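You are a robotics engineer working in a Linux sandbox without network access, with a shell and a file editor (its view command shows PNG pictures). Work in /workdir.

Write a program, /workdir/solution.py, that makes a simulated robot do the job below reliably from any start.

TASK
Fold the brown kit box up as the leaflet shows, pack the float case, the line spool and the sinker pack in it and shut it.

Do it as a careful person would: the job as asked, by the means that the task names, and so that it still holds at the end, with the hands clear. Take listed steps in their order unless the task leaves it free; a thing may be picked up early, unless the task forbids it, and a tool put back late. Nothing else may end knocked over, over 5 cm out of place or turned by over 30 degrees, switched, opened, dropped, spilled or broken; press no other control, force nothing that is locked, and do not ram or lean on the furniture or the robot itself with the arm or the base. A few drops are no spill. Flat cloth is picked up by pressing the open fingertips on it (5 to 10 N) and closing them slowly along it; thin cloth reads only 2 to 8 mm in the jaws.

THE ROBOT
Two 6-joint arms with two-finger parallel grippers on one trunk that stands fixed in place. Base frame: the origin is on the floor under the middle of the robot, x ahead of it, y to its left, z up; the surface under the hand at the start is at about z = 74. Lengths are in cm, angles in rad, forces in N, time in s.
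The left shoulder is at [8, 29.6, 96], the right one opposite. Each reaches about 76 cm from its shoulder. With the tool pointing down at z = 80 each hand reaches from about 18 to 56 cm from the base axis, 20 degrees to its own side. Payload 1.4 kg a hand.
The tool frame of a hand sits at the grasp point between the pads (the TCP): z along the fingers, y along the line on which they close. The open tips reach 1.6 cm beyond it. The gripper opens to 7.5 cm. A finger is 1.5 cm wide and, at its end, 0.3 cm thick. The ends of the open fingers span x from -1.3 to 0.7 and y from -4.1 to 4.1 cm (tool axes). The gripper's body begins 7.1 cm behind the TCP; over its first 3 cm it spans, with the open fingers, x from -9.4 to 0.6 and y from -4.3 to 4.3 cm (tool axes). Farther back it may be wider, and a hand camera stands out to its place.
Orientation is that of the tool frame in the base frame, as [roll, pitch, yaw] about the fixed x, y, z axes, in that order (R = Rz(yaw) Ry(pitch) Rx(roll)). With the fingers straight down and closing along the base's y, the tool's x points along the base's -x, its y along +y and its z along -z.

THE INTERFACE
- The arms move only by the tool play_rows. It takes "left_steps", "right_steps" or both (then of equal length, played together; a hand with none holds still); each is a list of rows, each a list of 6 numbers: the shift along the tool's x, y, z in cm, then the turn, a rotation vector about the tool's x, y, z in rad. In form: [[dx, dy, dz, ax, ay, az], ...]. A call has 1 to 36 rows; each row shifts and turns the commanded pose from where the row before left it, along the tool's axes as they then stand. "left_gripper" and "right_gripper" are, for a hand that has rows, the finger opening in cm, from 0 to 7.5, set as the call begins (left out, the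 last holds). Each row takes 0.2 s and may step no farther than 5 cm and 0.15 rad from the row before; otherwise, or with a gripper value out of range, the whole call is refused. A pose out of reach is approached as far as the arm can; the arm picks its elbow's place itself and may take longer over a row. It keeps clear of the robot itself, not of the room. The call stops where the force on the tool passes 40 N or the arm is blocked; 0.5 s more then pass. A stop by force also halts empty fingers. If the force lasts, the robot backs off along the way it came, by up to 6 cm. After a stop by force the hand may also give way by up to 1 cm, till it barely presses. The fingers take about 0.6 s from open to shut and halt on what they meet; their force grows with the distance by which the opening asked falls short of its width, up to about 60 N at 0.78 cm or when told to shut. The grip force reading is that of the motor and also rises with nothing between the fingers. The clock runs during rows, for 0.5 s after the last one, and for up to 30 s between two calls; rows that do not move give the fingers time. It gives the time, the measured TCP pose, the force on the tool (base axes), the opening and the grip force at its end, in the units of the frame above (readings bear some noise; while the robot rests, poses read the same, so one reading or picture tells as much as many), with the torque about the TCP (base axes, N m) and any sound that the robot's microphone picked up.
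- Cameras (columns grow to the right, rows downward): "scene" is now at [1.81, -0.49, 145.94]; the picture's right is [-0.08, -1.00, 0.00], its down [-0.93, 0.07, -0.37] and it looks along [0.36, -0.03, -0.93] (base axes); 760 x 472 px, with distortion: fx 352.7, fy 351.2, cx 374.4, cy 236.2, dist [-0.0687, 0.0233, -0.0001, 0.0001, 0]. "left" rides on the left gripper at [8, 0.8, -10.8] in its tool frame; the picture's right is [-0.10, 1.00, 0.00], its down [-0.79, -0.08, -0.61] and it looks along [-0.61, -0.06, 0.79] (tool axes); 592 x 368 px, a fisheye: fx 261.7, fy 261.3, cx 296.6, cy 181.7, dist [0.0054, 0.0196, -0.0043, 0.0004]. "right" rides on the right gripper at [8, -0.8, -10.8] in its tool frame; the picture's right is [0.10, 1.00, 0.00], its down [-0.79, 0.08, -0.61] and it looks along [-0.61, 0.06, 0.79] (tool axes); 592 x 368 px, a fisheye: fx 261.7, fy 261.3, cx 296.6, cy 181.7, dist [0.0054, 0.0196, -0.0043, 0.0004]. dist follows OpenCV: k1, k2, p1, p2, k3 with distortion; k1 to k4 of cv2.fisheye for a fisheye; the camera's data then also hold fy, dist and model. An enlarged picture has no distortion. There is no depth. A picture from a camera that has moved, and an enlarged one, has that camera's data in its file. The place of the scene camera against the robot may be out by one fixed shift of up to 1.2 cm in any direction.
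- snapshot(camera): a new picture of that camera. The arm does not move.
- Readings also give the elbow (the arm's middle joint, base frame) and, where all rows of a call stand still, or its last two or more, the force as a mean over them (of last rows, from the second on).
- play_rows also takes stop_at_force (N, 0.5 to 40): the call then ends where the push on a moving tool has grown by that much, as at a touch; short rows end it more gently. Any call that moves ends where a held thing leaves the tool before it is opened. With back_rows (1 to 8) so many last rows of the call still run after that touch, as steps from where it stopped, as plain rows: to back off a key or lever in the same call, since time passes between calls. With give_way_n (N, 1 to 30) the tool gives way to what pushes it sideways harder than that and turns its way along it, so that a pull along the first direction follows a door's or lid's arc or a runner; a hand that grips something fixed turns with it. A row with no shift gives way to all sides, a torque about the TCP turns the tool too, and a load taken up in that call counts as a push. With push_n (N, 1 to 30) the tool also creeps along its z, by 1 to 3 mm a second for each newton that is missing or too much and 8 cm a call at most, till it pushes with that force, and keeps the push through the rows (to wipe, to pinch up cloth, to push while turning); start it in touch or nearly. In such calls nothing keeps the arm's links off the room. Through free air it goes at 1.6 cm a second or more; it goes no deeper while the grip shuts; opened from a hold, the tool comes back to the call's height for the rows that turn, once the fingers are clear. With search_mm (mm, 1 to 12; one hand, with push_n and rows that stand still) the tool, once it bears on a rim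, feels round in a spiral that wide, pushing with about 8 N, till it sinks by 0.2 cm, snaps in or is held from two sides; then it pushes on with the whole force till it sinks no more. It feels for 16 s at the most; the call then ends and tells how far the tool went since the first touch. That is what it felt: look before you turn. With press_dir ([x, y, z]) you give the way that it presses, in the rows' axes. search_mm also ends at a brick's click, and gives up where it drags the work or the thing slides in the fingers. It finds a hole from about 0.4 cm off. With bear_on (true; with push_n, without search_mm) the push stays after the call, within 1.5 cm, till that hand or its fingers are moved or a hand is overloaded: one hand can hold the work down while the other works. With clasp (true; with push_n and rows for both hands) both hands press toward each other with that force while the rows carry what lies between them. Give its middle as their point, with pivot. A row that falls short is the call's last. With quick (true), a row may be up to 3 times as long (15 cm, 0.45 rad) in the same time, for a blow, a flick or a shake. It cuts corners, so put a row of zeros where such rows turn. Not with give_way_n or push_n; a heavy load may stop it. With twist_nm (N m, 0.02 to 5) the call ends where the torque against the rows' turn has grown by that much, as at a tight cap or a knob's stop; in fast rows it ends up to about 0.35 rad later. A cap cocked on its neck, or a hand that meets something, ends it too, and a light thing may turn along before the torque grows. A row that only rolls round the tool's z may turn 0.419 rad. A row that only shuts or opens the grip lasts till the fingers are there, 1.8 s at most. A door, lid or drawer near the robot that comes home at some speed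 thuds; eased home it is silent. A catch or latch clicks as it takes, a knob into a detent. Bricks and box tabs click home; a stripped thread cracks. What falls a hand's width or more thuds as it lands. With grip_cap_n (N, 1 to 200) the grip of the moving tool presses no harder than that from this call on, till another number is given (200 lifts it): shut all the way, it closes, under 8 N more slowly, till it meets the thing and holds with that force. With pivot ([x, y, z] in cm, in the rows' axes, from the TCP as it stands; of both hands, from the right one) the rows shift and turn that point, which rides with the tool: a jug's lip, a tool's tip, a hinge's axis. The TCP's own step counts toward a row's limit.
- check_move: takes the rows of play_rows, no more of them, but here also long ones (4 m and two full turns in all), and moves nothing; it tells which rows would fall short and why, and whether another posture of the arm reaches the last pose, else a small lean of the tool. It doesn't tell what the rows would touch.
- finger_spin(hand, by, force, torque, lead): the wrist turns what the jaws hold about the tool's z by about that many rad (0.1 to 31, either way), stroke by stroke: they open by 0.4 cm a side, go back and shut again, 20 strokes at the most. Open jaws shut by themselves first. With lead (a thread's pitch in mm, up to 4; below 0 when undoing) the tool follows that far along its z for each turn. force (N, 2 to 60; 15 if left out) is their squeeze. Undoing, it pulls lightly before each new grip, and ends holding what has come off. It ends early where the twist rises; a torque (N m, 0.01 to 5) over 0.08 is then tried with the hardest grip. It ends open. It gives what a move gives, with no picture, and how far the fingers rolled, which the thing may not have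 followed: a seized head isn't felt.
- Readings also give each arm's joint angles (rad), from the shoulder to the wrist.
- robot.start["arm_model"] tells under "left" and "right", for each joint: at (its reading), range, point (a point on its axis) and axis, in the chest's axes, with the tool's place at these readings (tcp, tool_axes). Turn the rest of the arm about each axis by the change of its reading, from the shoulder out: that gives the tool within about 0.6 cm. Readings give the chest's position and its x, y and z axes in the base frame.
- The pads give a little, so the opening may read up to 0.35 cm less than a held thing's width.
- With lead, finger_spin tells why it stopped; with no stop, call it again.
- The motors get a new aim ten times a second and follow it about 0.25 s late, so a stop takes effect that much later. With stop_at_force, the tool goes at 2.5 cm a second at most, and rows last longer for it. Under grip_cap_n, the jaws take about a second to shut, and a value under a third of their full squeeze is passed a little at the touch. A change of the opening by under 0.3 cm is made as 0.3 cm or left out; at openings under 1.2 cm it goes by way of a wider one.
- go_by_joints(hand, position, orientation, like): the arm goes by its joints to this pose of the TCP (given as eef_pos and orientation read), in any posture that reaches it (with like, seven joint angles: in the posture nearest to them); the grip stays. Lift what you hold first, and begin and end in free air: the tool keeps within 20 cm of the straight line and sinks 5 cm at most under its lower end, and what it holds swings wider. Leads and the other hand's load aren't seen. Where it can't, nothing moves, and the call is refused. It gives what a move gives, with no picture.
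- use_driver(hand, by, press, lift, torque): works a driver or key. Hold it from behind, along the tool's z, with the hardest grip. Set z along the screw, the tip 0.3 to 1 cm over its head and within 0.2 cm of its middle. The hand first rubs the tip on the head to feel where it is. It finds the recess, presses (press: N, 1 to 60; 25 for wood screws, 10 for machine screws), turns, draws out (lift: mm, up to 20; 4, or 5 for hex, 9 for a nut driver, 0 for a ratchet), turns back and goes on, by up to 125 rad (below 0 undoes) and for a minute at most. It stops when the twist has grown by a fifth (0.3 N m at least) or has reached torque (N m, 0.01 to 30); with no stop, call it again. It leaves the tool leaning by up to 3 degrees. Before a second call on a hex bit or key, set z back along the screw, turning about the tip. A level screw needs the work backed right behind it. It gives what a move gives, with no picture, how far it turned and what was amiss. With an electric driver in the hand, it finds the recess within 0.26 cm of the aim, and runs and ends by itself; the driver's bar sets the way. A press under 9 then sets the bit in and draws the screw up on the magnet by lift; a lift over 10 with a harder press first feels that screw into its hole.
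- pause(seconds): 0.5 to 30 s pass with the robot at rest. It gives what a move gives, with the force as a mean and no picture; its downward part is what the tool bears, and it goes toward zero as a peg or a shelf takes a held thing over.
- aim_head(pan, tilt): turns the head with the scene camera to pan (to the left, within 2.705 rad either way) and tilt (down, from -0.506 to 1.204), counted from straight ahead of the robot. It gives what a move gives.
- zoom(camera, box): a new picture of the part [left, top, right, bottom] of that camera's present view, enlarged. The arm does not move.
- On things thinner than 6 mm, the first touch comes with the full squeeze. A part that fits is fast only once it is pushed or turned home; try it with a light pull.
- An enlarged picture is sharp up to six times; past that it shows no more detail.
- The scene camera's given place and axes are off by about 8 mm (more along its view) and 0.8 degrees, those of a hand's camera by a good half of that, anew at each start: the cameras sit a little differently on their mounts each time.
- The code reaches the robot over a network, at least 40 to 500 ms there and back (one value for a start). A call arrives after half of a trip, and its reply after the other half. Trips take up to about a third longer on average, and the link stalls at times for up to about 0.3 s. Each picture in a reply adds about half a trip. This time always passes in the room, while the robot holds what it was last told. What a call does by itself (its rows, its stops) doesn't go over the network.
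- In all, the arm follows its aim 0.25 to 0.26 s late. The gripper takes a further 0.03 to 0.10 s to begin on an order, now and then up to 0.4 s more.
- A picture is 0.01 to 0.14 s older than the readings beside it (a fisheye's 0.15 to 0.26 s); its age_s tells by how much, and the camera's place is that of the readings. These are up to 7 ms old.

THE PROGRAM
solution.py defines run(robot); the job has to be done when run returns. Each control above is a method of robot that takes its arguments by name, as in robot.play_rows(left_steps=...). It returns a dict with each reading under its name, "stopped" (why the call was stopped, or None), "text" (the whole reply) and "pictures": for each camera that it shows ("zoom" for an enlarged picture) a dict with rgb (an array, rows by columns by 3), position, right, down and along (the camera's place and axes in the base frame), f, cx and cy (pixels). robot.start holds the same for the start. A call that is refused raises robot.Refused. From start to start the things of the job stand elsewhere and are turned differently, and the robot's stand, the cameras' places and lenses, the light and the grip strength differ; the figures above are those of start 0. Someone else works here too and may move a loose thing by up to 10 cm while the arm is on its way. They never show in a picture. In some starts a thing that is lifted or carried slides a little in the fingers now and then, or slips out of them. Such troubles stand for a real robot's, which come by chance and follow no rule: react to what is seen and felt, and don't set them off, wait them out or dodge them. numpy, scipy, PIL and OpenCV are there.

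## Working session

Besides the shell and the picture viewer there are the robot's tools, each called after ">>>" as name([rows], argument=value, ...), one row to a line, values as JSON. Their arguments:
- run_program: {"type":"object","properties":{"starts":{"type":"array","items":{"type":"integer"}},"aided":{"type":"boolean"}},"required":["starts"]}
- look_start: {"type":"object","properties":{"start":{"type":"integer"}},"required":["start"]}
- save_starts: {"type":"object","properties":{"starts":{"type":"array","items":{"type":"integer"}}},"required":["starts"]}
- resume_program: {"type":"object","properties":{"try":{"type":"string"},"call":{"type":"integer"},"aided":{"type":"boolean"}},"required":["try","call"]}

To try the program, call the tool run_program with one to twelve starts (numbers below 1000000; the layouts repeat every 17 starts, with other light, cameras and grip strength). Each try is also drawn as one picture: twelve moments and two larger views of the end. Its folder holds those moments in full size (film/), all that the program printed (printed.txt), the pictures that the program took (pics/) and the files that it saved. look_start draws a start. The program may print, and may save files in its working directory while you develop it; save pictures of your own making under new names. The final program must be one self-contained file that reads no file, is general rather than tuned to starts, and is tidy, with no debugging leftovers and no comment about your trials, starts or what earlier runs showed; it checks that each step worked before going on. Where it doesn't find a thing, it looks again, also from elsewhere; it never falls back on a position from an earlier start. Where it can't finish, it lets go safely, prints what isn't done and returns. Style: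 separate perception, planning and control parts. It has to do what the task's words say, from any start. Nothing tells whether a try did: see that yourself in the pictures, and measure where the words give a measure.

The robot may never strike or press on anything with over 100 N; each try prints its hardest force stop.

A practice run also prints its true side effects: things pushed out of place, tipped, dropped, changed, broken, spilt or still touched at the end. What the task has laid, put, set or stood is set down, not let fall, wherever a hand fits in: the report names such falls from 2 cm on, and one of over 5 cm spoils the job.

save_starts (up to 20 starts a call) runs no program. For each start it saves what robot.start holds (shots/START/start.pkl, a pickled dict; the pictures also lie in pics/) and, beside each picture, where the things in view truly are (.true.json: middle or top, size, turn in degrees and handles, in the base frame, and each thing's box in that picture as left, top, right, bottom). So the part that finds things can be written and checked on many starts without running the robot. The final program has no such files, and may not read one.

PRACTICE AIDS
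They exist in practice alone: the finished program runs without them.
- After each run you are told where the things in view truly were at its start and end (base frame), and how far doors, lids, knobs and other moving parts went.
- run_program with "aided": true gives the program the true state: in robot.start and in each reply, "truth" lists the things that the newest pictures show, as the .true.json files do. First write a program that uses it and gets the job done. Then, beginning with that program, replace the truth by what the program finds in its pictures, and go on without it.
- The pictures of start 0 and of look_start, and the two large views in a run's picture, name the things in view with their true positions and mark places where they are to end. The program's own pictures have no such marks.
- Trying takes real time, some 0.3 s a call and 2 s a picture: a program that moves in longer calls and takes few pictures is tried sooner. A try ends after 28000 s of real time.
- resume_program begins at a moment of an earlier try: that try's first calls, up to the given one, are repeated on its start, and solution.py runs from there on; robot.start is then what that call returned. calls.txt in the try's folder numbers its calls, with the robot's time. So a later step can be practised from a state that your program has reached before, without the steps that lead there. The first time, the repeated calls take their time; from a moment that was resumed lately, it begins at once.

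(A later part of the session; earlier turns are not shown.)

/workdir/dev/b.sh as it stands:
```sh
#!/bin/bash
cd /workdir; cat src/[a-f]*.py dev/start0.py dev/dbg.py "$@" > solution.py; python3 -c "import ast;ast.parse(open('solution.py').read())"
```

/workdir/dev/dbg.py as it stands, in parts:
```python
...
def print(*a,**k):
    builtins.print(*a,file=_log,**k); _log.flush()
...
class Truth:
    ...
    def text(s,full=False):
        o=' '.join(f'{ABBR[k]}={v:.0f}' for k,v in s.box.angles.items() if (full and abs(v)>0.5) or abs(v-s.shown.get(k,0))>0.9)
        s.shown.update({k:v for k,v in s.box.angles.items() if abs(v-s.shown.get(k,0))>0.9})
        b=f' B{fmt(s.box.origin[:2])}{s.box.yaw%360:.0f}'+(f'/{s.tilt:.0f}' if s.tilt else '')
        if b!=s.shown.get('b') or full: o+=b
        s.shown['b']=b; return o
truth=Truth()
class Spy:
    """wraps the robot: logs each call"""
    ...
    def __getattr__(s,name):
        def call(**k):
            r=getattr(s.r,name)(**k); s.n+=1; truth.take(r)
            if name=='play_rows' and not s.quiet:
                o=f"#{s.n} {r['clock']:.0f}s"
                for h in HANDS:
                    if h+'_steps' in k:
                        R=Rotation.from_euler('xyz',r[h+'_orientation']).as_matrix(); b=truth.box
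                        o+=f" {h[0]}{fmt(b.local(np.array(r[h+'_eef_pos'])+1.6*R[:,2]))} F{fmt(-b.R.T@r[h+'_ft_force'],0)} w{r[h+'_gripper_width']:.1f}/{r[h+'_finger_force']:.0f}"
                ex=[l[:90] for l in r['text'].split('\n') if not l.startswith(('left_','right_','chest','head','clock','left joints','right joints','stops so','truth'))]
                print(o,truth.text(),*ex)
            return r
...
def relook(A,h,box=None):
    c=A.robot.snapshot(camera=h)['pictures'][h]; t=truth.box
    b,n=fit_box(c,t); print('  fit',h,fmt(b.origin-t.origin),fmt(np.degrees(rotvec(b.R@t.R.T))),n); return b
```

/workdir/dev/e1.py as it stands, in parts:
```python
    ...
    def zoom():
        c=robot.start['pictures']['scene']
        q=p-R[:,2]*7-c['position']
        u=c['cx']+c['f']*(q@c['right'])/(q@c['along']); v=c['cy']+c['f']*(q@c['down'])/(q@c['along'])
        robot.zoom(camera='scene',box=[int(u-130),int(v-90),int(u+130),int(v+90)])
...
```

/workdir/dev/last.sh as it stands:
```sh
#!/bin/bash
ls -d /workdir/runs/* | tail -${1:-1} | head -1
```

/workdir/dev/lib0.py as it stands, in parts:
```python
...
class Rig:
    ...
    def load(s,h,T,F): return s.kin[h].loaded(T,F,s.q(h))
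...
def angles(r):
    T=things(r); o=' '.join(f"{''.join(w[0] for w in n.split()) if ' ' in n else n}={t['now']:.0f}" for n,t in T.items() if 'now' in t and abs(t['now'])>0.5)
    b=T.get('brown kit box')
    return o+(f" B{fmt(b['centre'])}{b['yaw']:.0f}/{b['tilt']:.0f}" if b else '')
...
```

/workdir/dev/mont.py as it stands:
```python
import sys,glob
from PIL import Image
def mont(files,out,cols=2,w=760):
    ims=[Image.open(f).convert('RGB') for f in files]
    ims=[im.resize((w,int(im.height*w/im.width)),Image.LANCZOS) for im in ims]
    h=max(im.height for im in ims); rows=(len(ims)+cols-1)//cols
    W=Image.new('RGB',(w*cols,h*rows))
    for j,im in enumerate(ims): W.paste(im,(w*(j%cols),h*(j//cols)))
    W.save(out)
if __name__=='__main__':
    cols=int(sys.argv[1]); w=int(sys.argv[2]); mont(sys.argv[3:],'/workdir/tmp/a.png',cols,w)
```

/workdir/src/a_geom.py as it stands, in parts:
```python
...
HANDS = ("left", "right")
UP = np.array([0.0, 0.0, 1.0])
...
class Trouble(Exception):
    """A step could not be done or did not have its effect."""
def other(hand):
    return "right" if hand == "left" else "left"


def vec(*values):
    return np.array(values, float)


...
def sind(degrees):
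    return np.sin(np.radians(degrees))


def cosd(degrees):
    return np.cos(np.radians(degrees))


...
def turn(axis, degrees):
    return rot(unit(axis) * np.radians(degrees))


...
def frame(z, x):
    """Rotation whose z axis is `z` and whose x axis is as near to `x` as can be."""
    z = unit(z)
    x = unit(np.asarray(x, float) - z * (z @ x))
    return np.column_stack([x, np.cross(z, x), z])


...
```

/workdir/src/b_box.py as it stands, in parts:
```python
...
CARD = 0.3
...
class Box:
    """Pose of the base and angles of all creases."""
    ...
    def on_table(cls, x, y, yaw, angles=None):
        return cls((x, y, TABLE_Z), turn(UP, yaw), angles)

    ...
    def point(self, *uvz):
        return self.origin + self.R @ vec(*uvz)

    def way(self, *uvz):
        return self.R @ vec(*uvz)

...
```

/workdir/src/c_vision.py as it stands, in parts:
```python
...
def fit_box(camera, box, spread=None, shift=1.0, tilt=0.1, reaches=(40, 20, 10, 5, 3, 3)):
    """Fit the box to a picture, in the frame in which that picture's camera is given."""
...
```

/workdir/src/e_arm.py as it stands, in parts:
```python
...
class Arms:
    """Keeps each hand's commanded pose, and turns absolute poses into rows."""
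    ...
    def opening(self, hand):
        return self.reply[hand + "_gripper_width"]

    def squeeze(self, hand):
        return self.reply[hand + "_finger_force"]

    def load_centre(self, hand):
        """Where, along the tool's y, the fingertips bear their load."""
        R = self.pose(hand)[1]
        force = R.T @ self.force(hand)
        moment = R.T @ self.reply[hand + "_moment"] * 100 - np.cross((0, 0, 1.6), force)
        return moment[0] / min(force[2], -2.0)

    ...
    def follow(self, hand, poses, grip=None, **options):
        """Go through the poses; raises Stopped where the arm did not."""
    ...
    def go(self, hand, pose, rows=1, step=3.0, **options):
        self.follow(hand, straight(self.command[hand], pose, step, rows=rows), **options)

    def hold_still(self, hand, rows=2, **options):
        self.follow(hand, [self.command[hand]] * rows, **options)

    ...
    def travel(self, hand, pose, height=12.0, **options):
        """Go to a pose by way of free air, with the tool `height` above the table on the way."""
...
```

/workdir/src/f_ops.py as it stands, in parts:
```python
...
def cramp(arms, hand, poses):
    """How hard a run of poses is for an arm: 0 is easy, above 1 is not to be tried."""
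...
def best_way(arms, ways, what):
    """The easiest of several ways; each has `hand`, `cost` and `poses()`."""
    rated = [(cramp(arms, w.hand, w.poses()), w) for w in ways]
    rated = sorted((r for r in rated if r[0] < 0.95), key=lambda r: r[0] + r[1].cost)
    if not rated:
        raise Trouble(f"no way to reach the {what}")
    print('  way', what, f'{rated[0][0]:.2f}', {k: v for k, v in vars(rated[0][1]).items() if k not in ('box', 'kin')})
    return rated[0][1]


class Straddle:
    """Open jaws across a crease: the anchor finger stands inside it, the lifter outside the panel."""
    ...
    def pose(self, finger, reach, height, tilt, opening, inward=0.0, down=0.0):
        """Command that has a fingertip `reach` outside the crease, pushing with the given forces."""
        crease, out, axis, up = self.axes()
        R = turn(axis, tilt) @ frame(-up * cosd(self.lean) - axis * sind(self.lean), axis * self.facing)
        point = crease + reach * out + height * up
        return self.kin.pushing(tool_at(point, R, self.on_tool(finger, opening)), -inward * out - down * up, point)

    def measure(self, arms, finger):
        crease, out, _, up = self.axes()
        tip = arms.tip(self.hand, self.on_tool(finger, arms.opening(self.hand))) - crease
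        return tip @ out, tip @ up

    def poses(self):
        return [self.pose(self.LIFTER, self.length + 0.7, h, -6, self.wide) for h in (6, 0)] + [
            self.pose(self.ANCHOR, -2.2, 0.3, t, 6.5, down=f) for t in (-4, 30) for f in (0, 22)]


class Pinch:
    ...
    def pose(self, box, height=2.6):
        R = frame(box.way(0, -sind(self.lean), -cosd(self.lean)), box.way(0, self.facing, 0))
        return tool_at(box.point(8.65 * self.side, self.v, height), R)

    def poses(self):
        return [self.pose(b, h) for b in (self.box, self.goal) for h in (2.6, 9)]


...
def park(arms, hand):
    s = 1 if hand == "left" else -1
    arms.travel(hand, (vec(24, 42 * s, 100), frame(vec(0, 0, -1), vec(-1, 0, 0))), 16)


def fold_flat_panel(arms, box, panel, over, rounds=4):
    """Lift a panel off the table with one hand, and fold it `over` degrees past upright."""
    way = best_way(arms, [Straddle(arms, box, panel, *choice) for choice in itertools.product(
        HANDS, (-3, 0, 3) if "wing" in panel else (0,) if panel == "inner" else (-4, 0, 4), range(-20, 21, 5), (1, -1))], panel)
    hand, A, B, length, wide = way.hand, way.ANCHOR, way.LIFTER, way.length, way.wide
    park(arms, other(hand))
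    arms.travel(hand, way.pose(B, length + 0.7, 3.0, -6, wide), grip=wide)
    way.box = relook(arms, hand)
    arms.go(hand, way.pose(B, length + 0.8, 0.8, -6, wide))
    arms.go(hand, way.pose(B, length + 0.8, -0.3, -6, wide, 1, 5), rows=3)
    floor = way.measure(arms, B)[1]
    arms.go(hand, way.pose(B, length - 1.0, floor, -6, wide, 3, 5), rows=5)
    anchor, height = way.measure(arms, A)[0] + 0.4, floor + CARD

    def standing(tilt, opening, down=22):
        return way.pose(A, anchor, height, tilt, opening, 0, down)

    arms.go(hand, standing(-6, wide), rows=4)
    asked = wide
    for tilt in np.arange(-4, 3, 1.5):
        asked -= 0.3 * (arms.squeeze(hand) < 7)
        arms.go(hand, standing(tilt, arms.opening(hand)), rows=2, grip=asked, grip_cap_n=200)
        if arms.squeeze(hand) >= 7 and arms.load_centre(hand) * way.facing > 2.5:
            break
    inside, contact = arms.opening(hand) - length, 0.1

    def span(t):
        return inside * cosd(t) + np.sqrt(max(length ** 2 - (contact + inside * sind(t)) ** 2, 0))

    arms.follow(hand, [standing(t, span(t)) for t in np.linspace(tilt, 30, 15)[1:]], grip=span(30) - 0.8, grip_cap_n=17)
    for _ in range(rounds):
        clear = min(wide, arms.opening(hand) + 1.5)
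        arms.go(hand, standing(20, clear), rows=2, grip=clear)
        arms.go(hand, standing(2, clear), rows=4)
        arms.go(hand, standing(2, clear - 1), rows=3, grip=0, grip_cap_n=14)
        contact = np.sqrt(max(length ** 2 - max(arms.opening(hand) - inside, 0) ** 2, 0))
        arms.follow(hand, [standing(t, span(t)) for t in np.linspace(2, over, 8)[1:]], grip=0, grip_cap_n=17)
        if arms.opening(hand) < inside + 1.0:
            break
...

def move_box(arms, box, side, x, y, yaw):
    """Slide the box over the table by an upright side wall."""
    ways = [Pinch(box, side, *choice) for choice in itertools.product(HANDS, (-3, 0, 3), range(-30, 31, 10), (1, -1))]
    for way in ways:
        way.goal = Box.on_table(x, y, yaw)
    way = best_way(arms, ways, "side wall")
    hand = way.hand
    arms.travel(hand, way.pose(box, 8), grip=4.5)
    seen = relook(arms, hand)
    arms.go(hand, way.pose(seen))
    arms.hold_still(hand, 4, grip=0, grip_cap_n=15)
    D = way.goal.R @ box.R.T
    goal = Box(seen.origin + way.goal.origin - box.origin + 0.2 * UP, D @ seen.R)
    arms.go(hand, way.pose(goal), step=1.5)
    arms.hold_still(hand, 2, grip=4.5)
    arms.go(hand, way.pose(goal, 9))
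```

```bash
cd /workdir; python3 - <<'EOF'
s=open('src/f_ops.py').read()
s=s.replace("""    inside, contact = arms.opening(hand) - length, 0.1
""","""    peek(arms, hand)
    arms.hold_still(hand, 3, grip=arms.opening(hand) - 0.8, grip_cap_n=15)
    peek(arms, hand)
    inside, contact = arms.opening(hand) - length, 0.1
""")
s=s.replace("""    arms.follow(hand, [standing(t, span(t)) for t in np.linspace(tilt, 30, 15)[1:]], grip=span(30) - 0.8, grip_cap_n=17)
""","""    arms.follow(hand, [standing(t, span(t)) for t in np.linspace(tilt, 8, 7)[1:]])
    peek(arms, hand)
    if arms.squeeze(hand) < 5:
        raise Trouble("slipped")
    arms.follow(hand, [standing(t, span(t)) for t in np.linspace(8, 30, 10)[1:]], grip=span(30) - 0.8, grip_cap_n=17)
""")
s=s.replace("    anchor, height = way.measure","    peek(arms, hand)\n    anchor, height = way.measure")
s=s.replace("    hand = way.hand\n    arms.travel(hand, way.pose(box, 8)","    hand = way.hand\n    park(arms, other(hand))\n    arms.travel(hand, way.pose(box, 8)")
s=s.replace("""    arms.travel(hand, (vec(24, 42 * s, 100), frame(vec(0, 0, -1), vec(-1, 0, 0))), 16)""","""    pose = vec(24, 42 * s, 100), frame(vec(0, 0, -1), vec(-1, 0, 0))
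    if np.linalg.norm(arms.command[hand][0] - pose[0]) > 2:
        arms.travel(hand, pose, 16)""")
open('src/f_ops.py','w').write(s)
s=open('dev/dbg.py').read()
s+='''def peek(A,h):
    A.robot.zoom(camera=h,box=[170,110,410,210])
'''
s=s.replace("""/{r[h+'_finger_force']:.0f}\"""","""/{r[h+'_finger_force']:.0f}\"
                        F=R.T@r[h+'_ft_force']
                        if F[2]<-4: o+=f" c{(R.T@r[h+'_moment']*100-np.cross((0,0,1.6),F))[0]/F[2]:.1f}\"""")
open('dev/dbg.py','w').write(s)
EOF
cat > dev/x1.py <<'EOF'
def survey(A):
    A.robot.zoom(camera='scene',box=[190,90,570,330])
def job(A):
    fold_flat_panel(A,truth.box,'side+',20)
    move_box(A,truth.box,1,36,2,180)
    fold_flat_panel(A,truth.box,'side-',20)
    park(A,'left'); park(A,'right'); survey(A)
EOF
cat >> dev/dbg.py <<'EOF'
def run(robot):
    A=Arms(Spy(robot))
    try: job(A)
    except Exception:
        import traceback; print(traceback.format_exc()[-700:])
    print('END',truth.text(True))
EOF
dev/b.sh dev/x1.py
```

```text
(no output)
```

>>> run_program(starts=[3], aided=true)

```text
start 3: the program ran to its end; ended at 21 s after 15 calls; force stops 0; side effects: kit box is still touched; picture: runs/020_start3/film.png
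truly, at the start (base frame, cm): brown kit box middle [42.4, -0.3, 74.1], turned 169.0 degrees; float case middle [44.1, 27.2, 74.9], turned 6.0 degrees; brown kit box inside top [42.4, -0.4, 74.3], turned 169.0 degrees; line spool middle [57.7, 24.4, 74.8], turned -103.0 degrees; sinker pack middle [47.7, -41.4, 74.9], turned -96.0 degrees; brown kit box right back ear middle [29.3, -8.5, 74.1], turned to 0.0 degrees (shut 90.0, open 0.0); brown kit box back wall middle [40.3, -10.8, 74.1], turned to -0.0 degrees (shut 90.0, open 0.0); brown kit box right lid wing middle [28.2, -19.1, 74.1], turned to 0.0 degrees (shut 90.0, open 0.0); brown kit box right side middle [31.4, 2.0, 74.1], turned to 0.0 degrees (shut 90.0, open 0.0); brown kit box lid middle [38.2, -20.8, 74.1], turned to 0.0 degrees (shut 90.0, open 0.0); brown kit box left back ear middle [51.3, -13.0, 74.1], turned to 0.0 degrees (shut 90.0, open 0.0); brown kit box left lid wing middle [48.1, -23.1, 74.1], turned to 0.0 degrees (shut 90.0, open 0.0); brown kit box lid flap middle [36.3, -30.3, 74.1], turned to 0.0 degrees (shut 90.0, open 0.0); brown kit box left side middle [53.4, -2.5, 74.1], turned to 0.0 degrees (shut 90.0, open 0.0); brown kit box right front ear middle [33.6, 12.5, 74.1], turned to -0.0 degrees (shut 90.0, open 0.0); brown kit box front wall middle [44.5, 10.2, 74.1], turned to -0.0 degrees (shut 90.0, open 0.0)
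truly, at the end (base frame, cm): brown kit box middle [43.0, -0.5, 74.1], turned 168.0 degrees; float case middle [44.1, 27.2, 74.9], turned 6.0 degrees; brown kit box inside top [43.0, -0.6, 74.3], turned 168.0 degrees; line spool middle [57.7, 24.4, 74.8], turned -103.0 degrees; sinker pack middle [47.7, -41.4, 74.9], turned -96.0 degrees; brown kit box right side middle [32.0, 1.8, 74.2], turned to 0.0 degrees (shut 90.0, open 0.0); brown kit box right back ear middle [29.9, -8.7, 74.2], turned to 0.0 degrees (shut 90.0, open 0.0); brown kit box back wall middle [40.9, -11.0, 74.2], turned to 0.0 degrees (shut 90.0, open 0.0); brown kit box right front ear middle [34.2, 12.3, 74.2], turned to 0.0 degrees (shut 90.0, open 0.0); brown kit box front wall middle [45.2, 10.0, 74.2], turned to 0.0 degrees (shut 90.0, open 0.0); brown kit box right lid wing middle [28.8, -19.2, 74.2], turned to 0.0 degrees (shut 90.0, open 0.0); brown kit box lid middle [38.8, -21.0, 74.2], turned to -0.0 degrees (shut 90.0, open 0.0); brown kit box wall top middle [45.8, 12.9, 74.2], turned to 0.0 degrees (shut 90.0, open 0.0); brown kit box left side middle [54.0, -2.7, 74.2], turned to 0.0 degrees (shut 90.0, open 0.0); brown kit box left back ear middle [51.9, -13.2, 74.2], turned to 0.0 degrees (shut 90.0, open 0.0); brown kit box inner wall middle [46.3, 15.7, 74.2], turned to 0.0 degrees (shut 90.0, open 0.0)
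truly, parts that move: brown kit box right back ear turns from 90 (shut) to 0 (open) degrees: 0 at the start, 0 to 0 on the way, 0 at the end; brown kit box back wall turns from 90 (shut) to 0 (open) degrees: -0 at the start, -0 to -0 on the way, 0 at the end; brown kit box right lid wing turns from 90 (shut) to 0 (open) degrees: 0 at the start, 0 to 0 on the way, 0 at the end; brown kit box right side turns from 90 (shut) to 0 (open) degrees: 0 at the start, 0 to 0.3 on the way, 0 at the end; brown kit box lid turns from 90 (shut) to 0 (open) degrees: 0 at the start, 0 to 0 on the way, -0 at the end; brown kit box left back ear turns from 90 (shut) to 0 (open) degrees: 0 at the start, 0 to 0 on the way, 0 at the end; brown kit box left lid wing turns from 90 (shut) to 0 (open) degrees: 0 at the start, 0 to 0 on the way, 0 at the end; brown kit box lid flap turns from 90 (shut) to 0 (open) degrees: 0 at the start, 0 to 0 on the way, 0 at the end
```

```bash
cd /workdir; D=$(dev/last.sh); cut -c1-150 $D/log.txt;  python3 dev/mont.py 2 600 $(ls $D/pics/*zoom.png | head -4)
```

```text
  way side+ 0.00 {'panel': 'side+', 'hand': 'right', 'along': -4, 'lean': -5, 'facing': -1, 'length': np.float64(5.119999999999999), 'wide': 7.5, 'cos
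#1 2s l[26.2 -38.1 24.4] F[0 -0 -0] w7.5/0  B[42.4 -0.3]169
#2 5s r[10.7 3.3 3.8] F[1 -1 -1] w7.5/0 
  fit right [0.0 -0.2 0.3] [0.6 -0.4 -4.4] 134
#4 6s r[11.0 3.0 1.6] F[-0 -1 -1] w7.5/0 
#5 7s r[10.7 3.0 0.6] F[0 -0 -9] w7.5/0 c4.3 
#6 9s r[10.4 3.3 0.5] F[-4 -1 -5] w7.5/0 c4.2  B[43.0 -0.5]168
#8 10s r[11.2 3.4 0.0] F[7 1 -24] w7.4/0 c4.0 
#9 11s r[11.0 3.2 0.0] F[4 -1 -20] w7.4/0 c2.3 
#10 12s r[11.1 3.2 0.1] F[-1 -1 -21] w7.1/8 c-3.5  B[43.1 -0.5]168
#12 18s r[11.1 3.2 0.1] F[1 -1 -21] w7.0/15 c-3.5 
#14 21s r[10.5 3.4 0.6] F[-0 -0 -19] w6.5/0 c-3.5  B[43.0 -0.5]168
Traceback (most recent call last):
  File "solution.py", line 663, in run
    try: job(A)
         ~~~^^^
  File "solution.py", line 670, in job
    fold_flat_panel(A,truth.box,'side+',20)
    ~~~~~~~~~~~~~~~^^^^^^^^^^^^^^^^^^^^^^^^
  File "solution.py", line 574, in fold_flat_panel
    raise Trouble("slipped")
<run_path>.Trouble: slipped

END  B[43.0 -0.5]168
```

View /workdir/tmp/a.png

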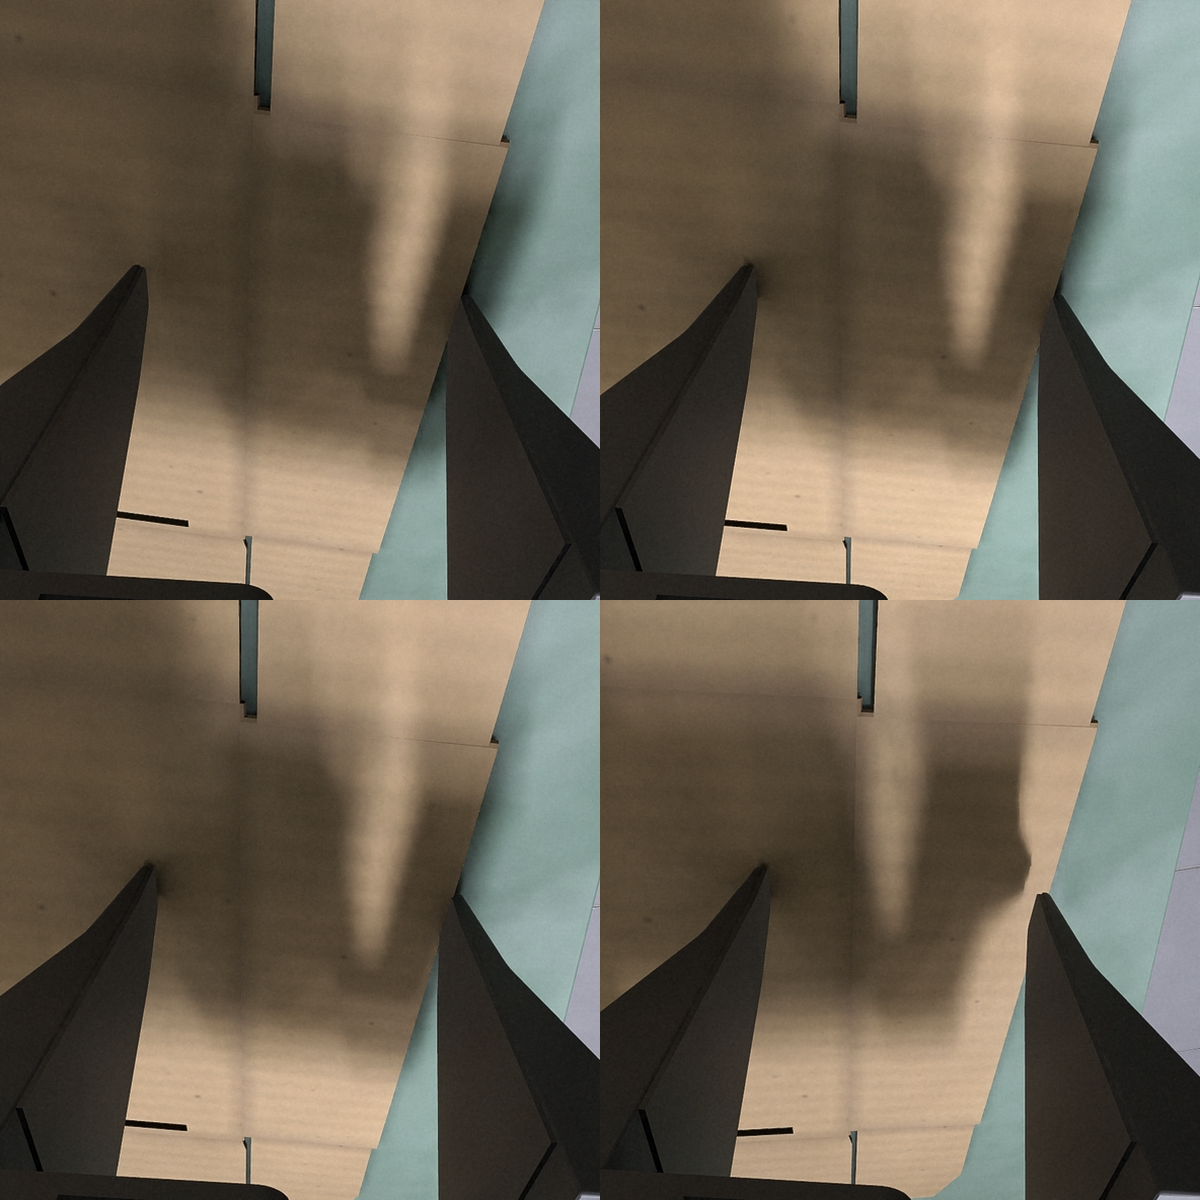

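```bash
cd /workdir; cat > dev/x2.py <<'EOF'
def attempt(arms,hand,lean,facing,yaw=0,cap=15,rows=2,panel='side+'):
    way=Straddle(arms,truth.box,panel,hand,4*facing*-1*0,lean,facing)
    A, B, length, wide = way.ANCHOR, way.LIFTER, way.length, way.wide
    park(arms, other(hand))
    arms.travel(hand, way.pose(B, length + 0.7, 3.0, -6, wide), 5, grip=wide)
    b=fit_box(arms.robot.snapshot(camera=hand)['pictures'][hand],truth.box)[0]
    c=b.point(13.77,0,0); D=turn(UP,yaw); way.box=Box(c+D@(b.origin-c),D@b.R)
    arms.go(hand, way.pose(B, length + 0.8, 0.8, -6, wide))
    arms.go(hand, way.pose(B, length + 0.8, -0.3, -6, wide, 1, 5), rows=3)
    floor = way.measure(arms, B)[1]; o=truth.box.origin.copy()
    arms.go(hand, way.pose(B, length - 0.8, floor, -6, wide, 3, 5), rows=5)
    anchor, height = way.measure(arms, A)[0] + 0.4, floor + CARD
    out=f'{hand[0]} lean{lean} f{facing} yaw{yaw} cap{cap} rows{rows}: fl{floor:.1f} push{np.linalg.norm(truth.box.origin-o):.1f} '
    def standing(tilt, opening, down=22): return way.pose(A, anchor, height, tilt, opening, 0, down)
    arms.go(hand, standing(-6, wide), rows=4)
    asked = wide
    for tilt in np.arange(-4, 3, 1.5):
        asked -= 0.3 * (arms.squeeze(hand) < 7)
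        arms.go(hand, standing(tilt, arms.opening(hand)), rows=2, grip=asked, grip_cap_n=200)
        out+=f'({arms.opening(hand):.2f} {arms.squeeze(hand):.0f} c{arms.load_centre(hand)*facing:.0f} {truth.box.angles[panel]:.1f})'
        if arms.squeeze(hand) >= 7 and arms.load_centre(hand) * way.facing > 2.5: break
    w=arms.opening(hand)
    for i,t in enumerate(tilt+np.array([1.5,3,5,7,9])):
        arms.go(hand,standing(t,w),rows=rows,**(dict(grip=w-1,grip_cap_n=cap) if i==0 and cap else {}))
        out+=f' {truth.box.angles[panel]:.1f}/{arms.squeeze(hand):.0f}'
    print(out)
    arms.go(hand,standing(0,wide,5),rows=3,grip=wide,grip_cap_n=200)
    arms.go(hand,way.pose(B, length + 0.7, 3.0, -6, wide),rows=2)
def job(A):
    A.robot.quiet=True
    for h,f in (('left',1),('right',-1)):
        for k in (dict(lean=0),dict(lean=5),dict(lean=-5),dict(lean=0,cap=0),dict(lean=0,yaw=4),dict(lean=0,yaw=-4)):
            try: attempt(A,h,facing=f,**k)
            except Stopped as e: print(h,k,e)
EOF
dev/b.sh dev/x2.py; cat > dev/t8.py <<'EOF'
import pickle
for f in ('a_geom','b_box','c_vision','d_kin','e_arm','f_ops'): exec(open(f'src/{f}.py').read())
class R: start=pickle.load(open('shots/11/start.pkl','rb'))
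A=Arms(R); box=Box.on_table(36,5.1,185)
for h in HANDS:
  for f in (1,-1): print(h,f,cramp(A,h,Straddle(A,box,'side+',h,0,0,f).poses()[:3]))
EOF
python3 dev/t8.py
```

```text
left 1 0.3746520212829758
left -1 2.996033226830191
right 1 2.7993237217454077
right -1 0.633214058101022
```

>>> run_program(starts=[3], aided=true)

```text
start 3: the program ran to its end; ended at 216 s after 190 calls; force stops 0; side effects: none; picture: runs/021_start3/film.png
truly, at the start (base frame, cm): brown kit box middle [42.4, -0.3, 74.1], turned 169.0 degrees; float case middle [44.1, 27.2, 74.9], turned 6.0 degrees; brown kit box inside top [42.4, -0.4, 74.3], turned 169.0 degrees; line spool middle [57.7, 24.4, 74.8], turned -103.0 degrees; sinker pack middle [47.7, -41.4, 74.9], turned -96.0 degrees; brown kit box right back ear middle [29.3, -8.5, 74.1], turned to 0.0 degrees (shut 90.0, open 0.0); brown kit box back wall middle [40.3, -10.8, 74.1], turned to -0.0 degrees (shut 90.0, open 0.0); brown kit box right lid wing middle [28.2, -19.1, 74.1], turned to 0.0 degrees (shut 90.0, open 0.0); brown kit box right side middle [31.4, 2.0, 74.1], turned to 0.0 degrees (shut 90.0, open 0.0); brown kit box lid middle [38.2, -20.8, 74.1], turned to 0.0 degrees (shut 90.0, open 0.0); brown kit box left back ear middle [51.3, -13.0, 74.1], turned to 0.0 degrees (shut 90.0, open 0.0); brown kit box left lid wing middle [48.1, -23.1, 74.1], turned to 0.0 degrees (shut 90.0, open 0.0); brown kit box lid flap middle [36.3, -30.3, 74.1], turned to 0.0 degrees (shut 90.0, open 0.0); brown kit box left side middle [53.4, -2.5, 74.1], turned to 0.0 degrees (shut 90.0, open 0.0); brown kit box right front ear middle [33.6, 12.5, 74.1], turned to -0.0 degrees (shut 90.0, open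 0.0); brown kit box front wall middle [44.5, 10.2, 74.1], turned to -0.0 degrees (shut 90.0, open 0.0)
truly, at the end (base frame, cm): brown kit box middle [47.6, -2.7, 74.2], turned 163.0 degrees; float case middle [44.1, 27.2, 74.9], turned 6.0 degrees; brown kit box inside top [47.6, -2.9, 74.3], turned 163.0 degrees; line spool middle [57.7, 24.4, 74.8], turned -103.0 degrees; sinker pack middle [47.7, -41.4, 74.9], turned -96.0 degrees; brown kit box right side middle [36.9, 0.5, 74.2], turned to 1.2 degrees (shut 90.0, open 0.0); brown kit box right back ear middle [33.8, -9.7, 74.2], turned to 0.0 degrees (shut 90.0, open 0.0); brown kit box right front ear middle [40.0, 10.8, 74.2], turned to 0.0 degrees (shut 90.0, open 0.0); brown kit box back wall middle [44.5, -13.0, 74.2], turned to 0.0 degrees (shut 90.0, open 0.0); brown kit box front wall middle [50.7, 7.6, 74.2], turned to 0.0 degrees (shut 90.0, open 0.0); brown kit box wall top middle [51.5, 10.3, 74.2], turned to 0.0 degrees (shut 90.0, open 0.0); brown kit box inner wall middle [52.4, 13.0, 74.2], turned to 0.0 degrees (shut 90.0, open 0.0); brown kit box right lid wing middle [31.8, -20.1, 74.2], turned to 0.0 degrees (shut 90.0, open 0.0); brown kit box left side middle [58.4, -6.0, 74.2], turned to 0.0 degrees (shut 90.0, open 0.0); brown kit box lid middle [41.6, -22.8, 74.2], turned to -0.0 degrees (shut 90.0, open 0.0); brown kit box left back ear middle [55.3, -16.2, 74.2], turned to 0.1 degrees (shut 90.0, open 0.0)
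truly, parts that move: brown kit box right back ear turns from 90 (shut) to 0 (open) degrees: 0 at the start, 0 to 0 on the way, 0 at the end; brown kit box back wall turns from 90 (shut) to 0 (open) degrees: -0 at the start, -0 to -0 on the way, 0 at the end; brown kit box right lid wing turns from 90 (shut) to 0 (open) degrees: 0 at the start, 0 to 0 on the way, 0 at the end; brown kit box right side turns from 90 (shut) to 0 (open) degrees: 0 at the start, 0 to 15.4 on the way, 1.2 at the end; brown kit box lid turns from 90 (shut) to 0 (open) degrees: 0 at the start, 0 to 0 on the way, -0 at the end; brown kit box left back ear turns from 90 (shut) to 0 (open) degrees: 0 at the start, 0 to 0.1 on the way, 0.1 at the end; brown kit box left lid wing turns from 90 (shut) to 0 (open) degrees: 0 at the start, 0 to 0 on the way, 0 at the end; brown kit box lid flap turns from 90 (shut) to 0 (open) degrees: 0 at the start, 0 to 0 on the way, 0 at the end
```

```bash
cd /workdir; D=$(dev/last.sh); cut -c1-200 $D/log.txt
```

```text
l lean0 f1 yaw0 cap15 rows2: fl-0.6 push0.2 (7.44 0 c-4 -0.0)(6.93 1 c4 0.0)(6.84 11 c4 1.5) 3.0/11 5.4/10 7.5/9 10.3/16 12.6/14
l lean5 f1 yaw0 cap15 rows2: fl-0.6 push0.4 (7.41 0 c-3 -0.0)(6.90 0 c3 0.0)(6.78 11 c4 1.5) 3.2/10 5.1/9 7.9/16 10.2/15 0.0/0
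l lean-5 f1 yaw0 cap15 rows2: fl-0.6 push0.3 (7.44 0 c-4 -0.0)(6.99 2 c2 0.1)(6.75 10 c4 2.0) 3.4/10 5.3/9 8.4/11 10.4/11 13.4/9
l lean0 f1 yaw0 cap0 rows2: fl-0.7 push0.0 (7.44 0 c-4 0.1)(6.93 0 c4 0.1)(6.75 5 c4 1.7)(6.60 14 c4 3.7) 5.2/14 7.6/13 10.0/12 12.7/11 15.4/11
l lean0 f1 yaw4 cap15 rows2: fl-0.6 push0.7 (7.44 0 c-4 -0.0)(6.96 0 c3 0.0)(6.81 9 c4 1.2) 3.0/9 5.0/15 8.0/14 9.9/14 12.9/12
l lean0 f1 yaw-4 cap15 rows2: fl-0.6 push0.0 (7.44 0 c-4 0.0)(6.93 0 c4 0.0)(6.72 6 c4 1.9)(6.54 12 c4 3.5) 5.7/11 7.7/10 10.0/10 12.5/10 0.0/0
r lean0 f-1 yaw0 cap15 rows2: fl-0.1 push0.4 (7.44 0 c2 0.0)(7.05 12 c3 0.3) 0.9/11 3.0/11 5.7/10 8.5/10 10.7/16
r lean5 f-1 yaw0 cap15 rows2: fl-0.2 push0.8 (7.44 0 c-1 0.2)(7.11 9 c3 0.3) 1.1/12 2.8/12 5.8/12 8.1/12 10.6/11
r lean-5 f-1 yaw0 cap15 rows2: fl-0.1 push0.9 (7.44 0 c1 0.5)(7.11 10 c4 0.9) 1.3/10 3.1/8 5.9/15 8.6/15 10.8/13
r lean0 f-1 yaw0 cap0 rows2: fl-0.2 push0.5 (7.29 5 c1 0.1)(7.11 12 c4 0.6) 0.9/13 3.4/13 5.6/12 8.5/11 11.2/9
r lean0 f-1 yaw4 cap15 rows2: fl-0.2 push0.5 (7.32 8 c1 0.1)(7.29 8 c4 0.5) 1.6/16 3.3/16 5.9/15 8.3/13 11.2/13
r lean0 f-1 yaw-4 cap15 rows2: fl-0.2 push0.7 (7.35 9 c2 0.0)(7.35 8 c3 0.3) 0.5/17 2.4/15 5.1/15 7.5/14 10.2/13
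END s+=1 B[47.6 -2.7]163
```

```bash
cd /workdir; python3 - <<'EOF'
s=open('src/f_ops.py').read()
a=s.index("def fold_flat_panel"); b=s.index("def move_box")
s=s[:a]+'''class Lever:
    """Folds a panel that lies flat, with one hand: the anchor finger pins the blank to the table,
    while the lifter bites the panel's cut edge and the hand tilts about the anchor."""

    PRESS = 23

    def __init__(self, arms, way):
        self.arms, self.way, self.hand = arms, way, way.hand
        self.anchor = self.height = self.inside = self.tilt = None

    def standing(self, tilt, opening, inward=0, down=PRESS):
        self.tilt = tilt
        return self.way.pose(Straddle.ANCHOR, self.anchor, self.height, tilt, opening, inward, down)

    def land(self):
        """Set the lifter on the table, slide it against the edge, and bear down."""
        arms, way, hand = self.arms, self.way, self.hand

        def lifter(beyond, height, *force):
            return way.pose(way.LIFTER, way.length + beyond, height, -6, way.wide, *force)

        arms.follow(hand, [lifter(0.8, 1.6), lifter(0.8, 0.8)])
        arms.go(hand, lifter(0.8, -0.3, 1, 5), rows=3)
        floor = way.measure(arms, way.LIFTER)[1]
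        arms.go(hand, lifter(-1.0, floor, 3, 5), rows=5)
        self.anchor, self.height = way.measure(arms, way.ANCHOR)[0] + 0.6, floor + CARD
        arms.go(hand, self.standing(-5, way.wide), rows=4)

    def bite(self):
        """Shift the load onto the anchor and close on the edge, keeping the lifter on the table."""
        arms, hand = self.arms, self.hand
        asked = arms.opening(hand)
        for _ in range(12):
            centre, gripping = arms.load_centre(hand) * self.way.facing, arms.squeeze(hand) >= 7
            if gripping and centre > 1.5:
                self.inside = arms.opening(hand) - self.way.length
                return self.inside > 0.3
            asked -= 0.31 * (centre > -2.5 and not gripping)
            tilt = self.tilt + (1.2 if centre < -2.5 else 0.6 if centre < 1.5 else -0.5 if centre > 3 else 0)
            arms.go(hand, self.standing(tilt, max(asked, arms.opening(hand) - 0.3)), rows=2, grip=asked, grip_cap_n=200)
        return False

    def span(self, tilt, contact):
        """The opening at a tilt, while the edge sticks to the pad `contact` above the fingertip."""
        rise = min(contact + self.inside * sind(tilt), self.way.length)
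        return self.inside * cosd(tilt) + np.sqrt(self.way.length ** 2 - rise ** 2)

    def lift(self, top):
        tilts = np.r_[np.arange(self.tilt + 0.8, 14, 0.8), np.linspace(15, top, int((top - 12) / 1.8))]
        self.arms.follow(self.hand, [self.standing(t, self.span(t, 0.1), min(3, 0.5 * i)) for i, t in enumerate(tilts)],
                         grip=self.span(top, 0.1) - 1.0, grip_cap_n=17)
        return self.arms.squeeze(self.hand) > 5

    def let_back(self, tilt):
        """Open, so that the panel springs back, and tilt back round its edge."""
        wide = self.way.wide
        self.arms.go(self.hand, self.standing(self.tilt - 3, wide, 0, 15), rows=3, grip=wide)
        self.arms.go(self.hand, self.standing(tilt, wide, 0, 15 if tilt > 0 else self.PRESS), rows=4)

    def fold_on(self, over):
        """Close on the raised panel and tilt again; True once it lies flat against the pad."""
        arms, hand = self.arms, self.hand
        arms.go(hand, self.standing(2, arms.opening(hand) - 1.5), rows=3, grip=0, grip_cap_n=14)
        arms.hold_still(hand, 1, grip=0, grip_cap_n=14)
        contact = np.sqrt(max(self.way.length ** 2 - max(arms.opening(hand) - self.inside, 0) ** 2, 0))
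        arms.follow(hand, [self.standing(t, self.span(t, contact)) for t in np.linspace(2, over, 9)[1:]],
                    grip=0, grip_cap_n=17)
        return arms.opening(hand) < self.inside + 1.5

    def finish(self, over):
        self.arms.go(self.hand, self.standing(over, min(self.arms.opening(self.hand), self.inside)), rows=2)
        self.arms.hold_still(self.hand, 1, grip=0, grip_cap_n=17)

    def leave(self, opening):
        arms, way = self.arms, self.way
        arms.go(self.hand, self.standing(0, opening, 0, 6), rows=6, grip=opening)
        arms.follow(self.hand, [way.pose(way.ANCHOR, self.anchor, h, 0, opening) for h in (0.8, 3, 6, 9)])


def fold_flat_panel(arms, box, panel, over, rounds=4):
    way = best_way(arms, [Straddle(arms, box, panel, *choice) for choice in itertools.product(
        HANDS, (-3, 0, 3) if "wing" in panel else (0,) if panel == "inner" else (-4, 0, 4), range(-20, 21, 5), (1, -1))], panel)
    hand, lever = way.hand, Lever(arms, way)
    park(arms, other(hand))
    arms.travel(hand, way.pose(way.LIFTER, way.length + 0.7, 3.0, -6, way.wide), grip=way.wide)
    way.box = relook(arms, hand)
    lever.land()
    for _ in range(4):
        if not lever.bite():
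            raise Trouble("no bite")
        if lever.lift(30):
            break
        lever.let_back(-4)
    for _ in range(rounds):
        lever.let_back(2)
        if lever.fold_on(over):
            lever.finish(over)
            break
    lever.leave(lever.inside + 2.5 if rounds else way.wide)


'''+s[b:]
open('src/f_ops.py','w').write(s)
s=open('src/f_ops.py').read()
s=s.replace("{k: v for k, v in vars(rated[0][1]).items() if k not in ('box', 'kin')}","*[f'{k}={v}' for k, v in vars(rated[0][1]).items() if isinstance(v, (int, str))]")
open('src/f_ops.py','w').write(s)
EOF
dev/b.sh dev/x1.py
```

```text
(no output)
```

>>> run_program(starts=[3], aided=true)

```text
start 3: the program ran to its end; ended at 167 s after 92 calls; force stops 0; side effects: none; picture: runs/022_start3/film.png
truly, at the start (base frame, cm): brown kit box middle [42.4, -0.3, 74.1], turned 169.0 degrees; float case middle [44.1, 27.2, 74.9], turned 6.0 degrees; brown kit box inside top [42.4, -0.4, 74.3], turned 169.0 degrees; line spool middle [57.7, 24.4, 74.8], turned -103.0 degrees; sinker pack middle [47.7, -41.4, 74.9], turned -96.0 degrees; brown kit box right back ear middle [29.3, -8.5, 74.1], turned to 0.0 degrees (shut 90.0, open 0.0); brown kit box back wall middle [40.3, -10.8, 74.1], turned to -0.0 degrees (shut 90.0, open 0.0); brown kit box right lid wing middle [28.2, -19.1, 74.1], turned to 0.0 degrees (shut 90.0, open 0.0); brown kit box right side middle [31.4, 2.0, 74.1], turned to 0.0 degrees (shut 90.0, open 0.0); brown kit box lid middle [38.2, -20.8, 74.1], turned to 0.0 degrees (shut 90.0, open 0.0); brown kit box left back ear middle [51.3, -13.0, 74.1], turned to 0.0 degrees (shut 90.0, open 0.0); brown kit box left lid wing middle [48.1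, -23.1, 74.1], turned to 0.0 degrees (shut 90.0, open 0.0); brown kit box lid flap middle [36.3, -30.3, 74.1], turned to 0.0 degrees (shut 90.0, open 0.0); brown kit box left side middle [53.4, -2.5, 74.1], turned to 0.0 degrees (shut 90.0, open 0.0); brown kit box right front ear middle [33.6, 12.5, 74.1], turned to -0.0 degrees (shut 90.0, open 0.0); brown kit box front wall middle [44.5, 10.2, 74.1], turned to -0.0 degrees (shut 90.0, open 0.0)
truly, at the end (base frame, cm): brown kit box middle [38.7, 0.4, 74.2], turned 168.0 degrees; float case middle [44.1, 27.2, 74.9], turned 6.0 degrees; brown kit box inside top [38.7, 0.3, 74.3], turned 168.0 degrees; line spool middle [57.7, 24.4, 74.8], turned -103.0 degrees; sinker pack middle [47.7, -41.4, 74.9], turned -96.0 degrees; brown kit box lid flap middle [32.3, -29.6, 74.2], turned to 0.0 degrees (shut 90.0, open 0.0); brown kit box right lid wing middle [24.3, -18.2, 74.2], turned to 0.0 degrees (shut 90.0, open 0.0); brown kit box lid middle [34.3, -20.0, 74.1], turned to 0.0 degrees (shut 90.0, open 0.0); brown kit box left lid wing middle [44.2, -22.5, 74.2], turned to 0.0 degrees (shut 90.0, open 0.0); brown kit box right front ear middle [30.0, 13.3, 74.2], turned to 0.0 degrees (shut 90.0, open 0.0); brown kit box inner wall middle [42.2, 16.5, 74.2], turned to 0.0 degrees (shut 90.0, open 0.0); brown kit box wall top middle [41.6, 13.7, 74.1], turned to 0.0 degrees (shut 90.0, open 0.0); brown kit box back wall middle [36.5, -10.1, 74.2], turned to -0.0 degrees (shut 90.0, open 0.0); brown kit box right back ear middle [25.5, -7.7, 74.2], turned to 0.0 degrees (shut 90.0, open 0.0); brown kit box front wall middle [41.0, 10.9, 74.2], turned to 0.0 degrees (shut 90.0, open 0.0); brown kit box left back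 ear middle [47.3, -12.3, 75.1], turned to 0.0 degrees (shut 90.0, open 0.0)
truly, parts that move: brown kit box right back ear turns from 90 (shut) to 0 (open) degrees: 0 at the start, 0 to 0 on the way, 0 at the end; brown kit box back wall turns from 90 (shut) to 0 (open) degrees: -0 at the start, -0 to 0.1 on the way, -0 at the end; brown kit box right lid wing turns from 90 (shut) to 0 (open) degrees: 0 at the start, 0 to 0 on the way, 0 at the end; brown kit box right side turns from 90 (shut) to 0 (open) degrees: 0 at the start, 0 to 0.1 on the way, 0 at the end; brown kit box lid turns from 90 (shut) to 0 (open) degrees: 0 at the start, 0 to 0 on the way, 0 at the end; brown kit box left back ear turns from 90 (shut) to 0 (open) degrees: 0 at the start, 0 to 0 on the way, 0 at the end; brown kit box left lid wing turns from 90 (shut) to 0 (open) degrees: 0 at the start, 0 to 0 on the way, 0 at the end; brown kit box lid flap turns from 90 (shut) to 0 (open) degrees: 0 at the start, 0 to 0 on the way, 0 at the end
```

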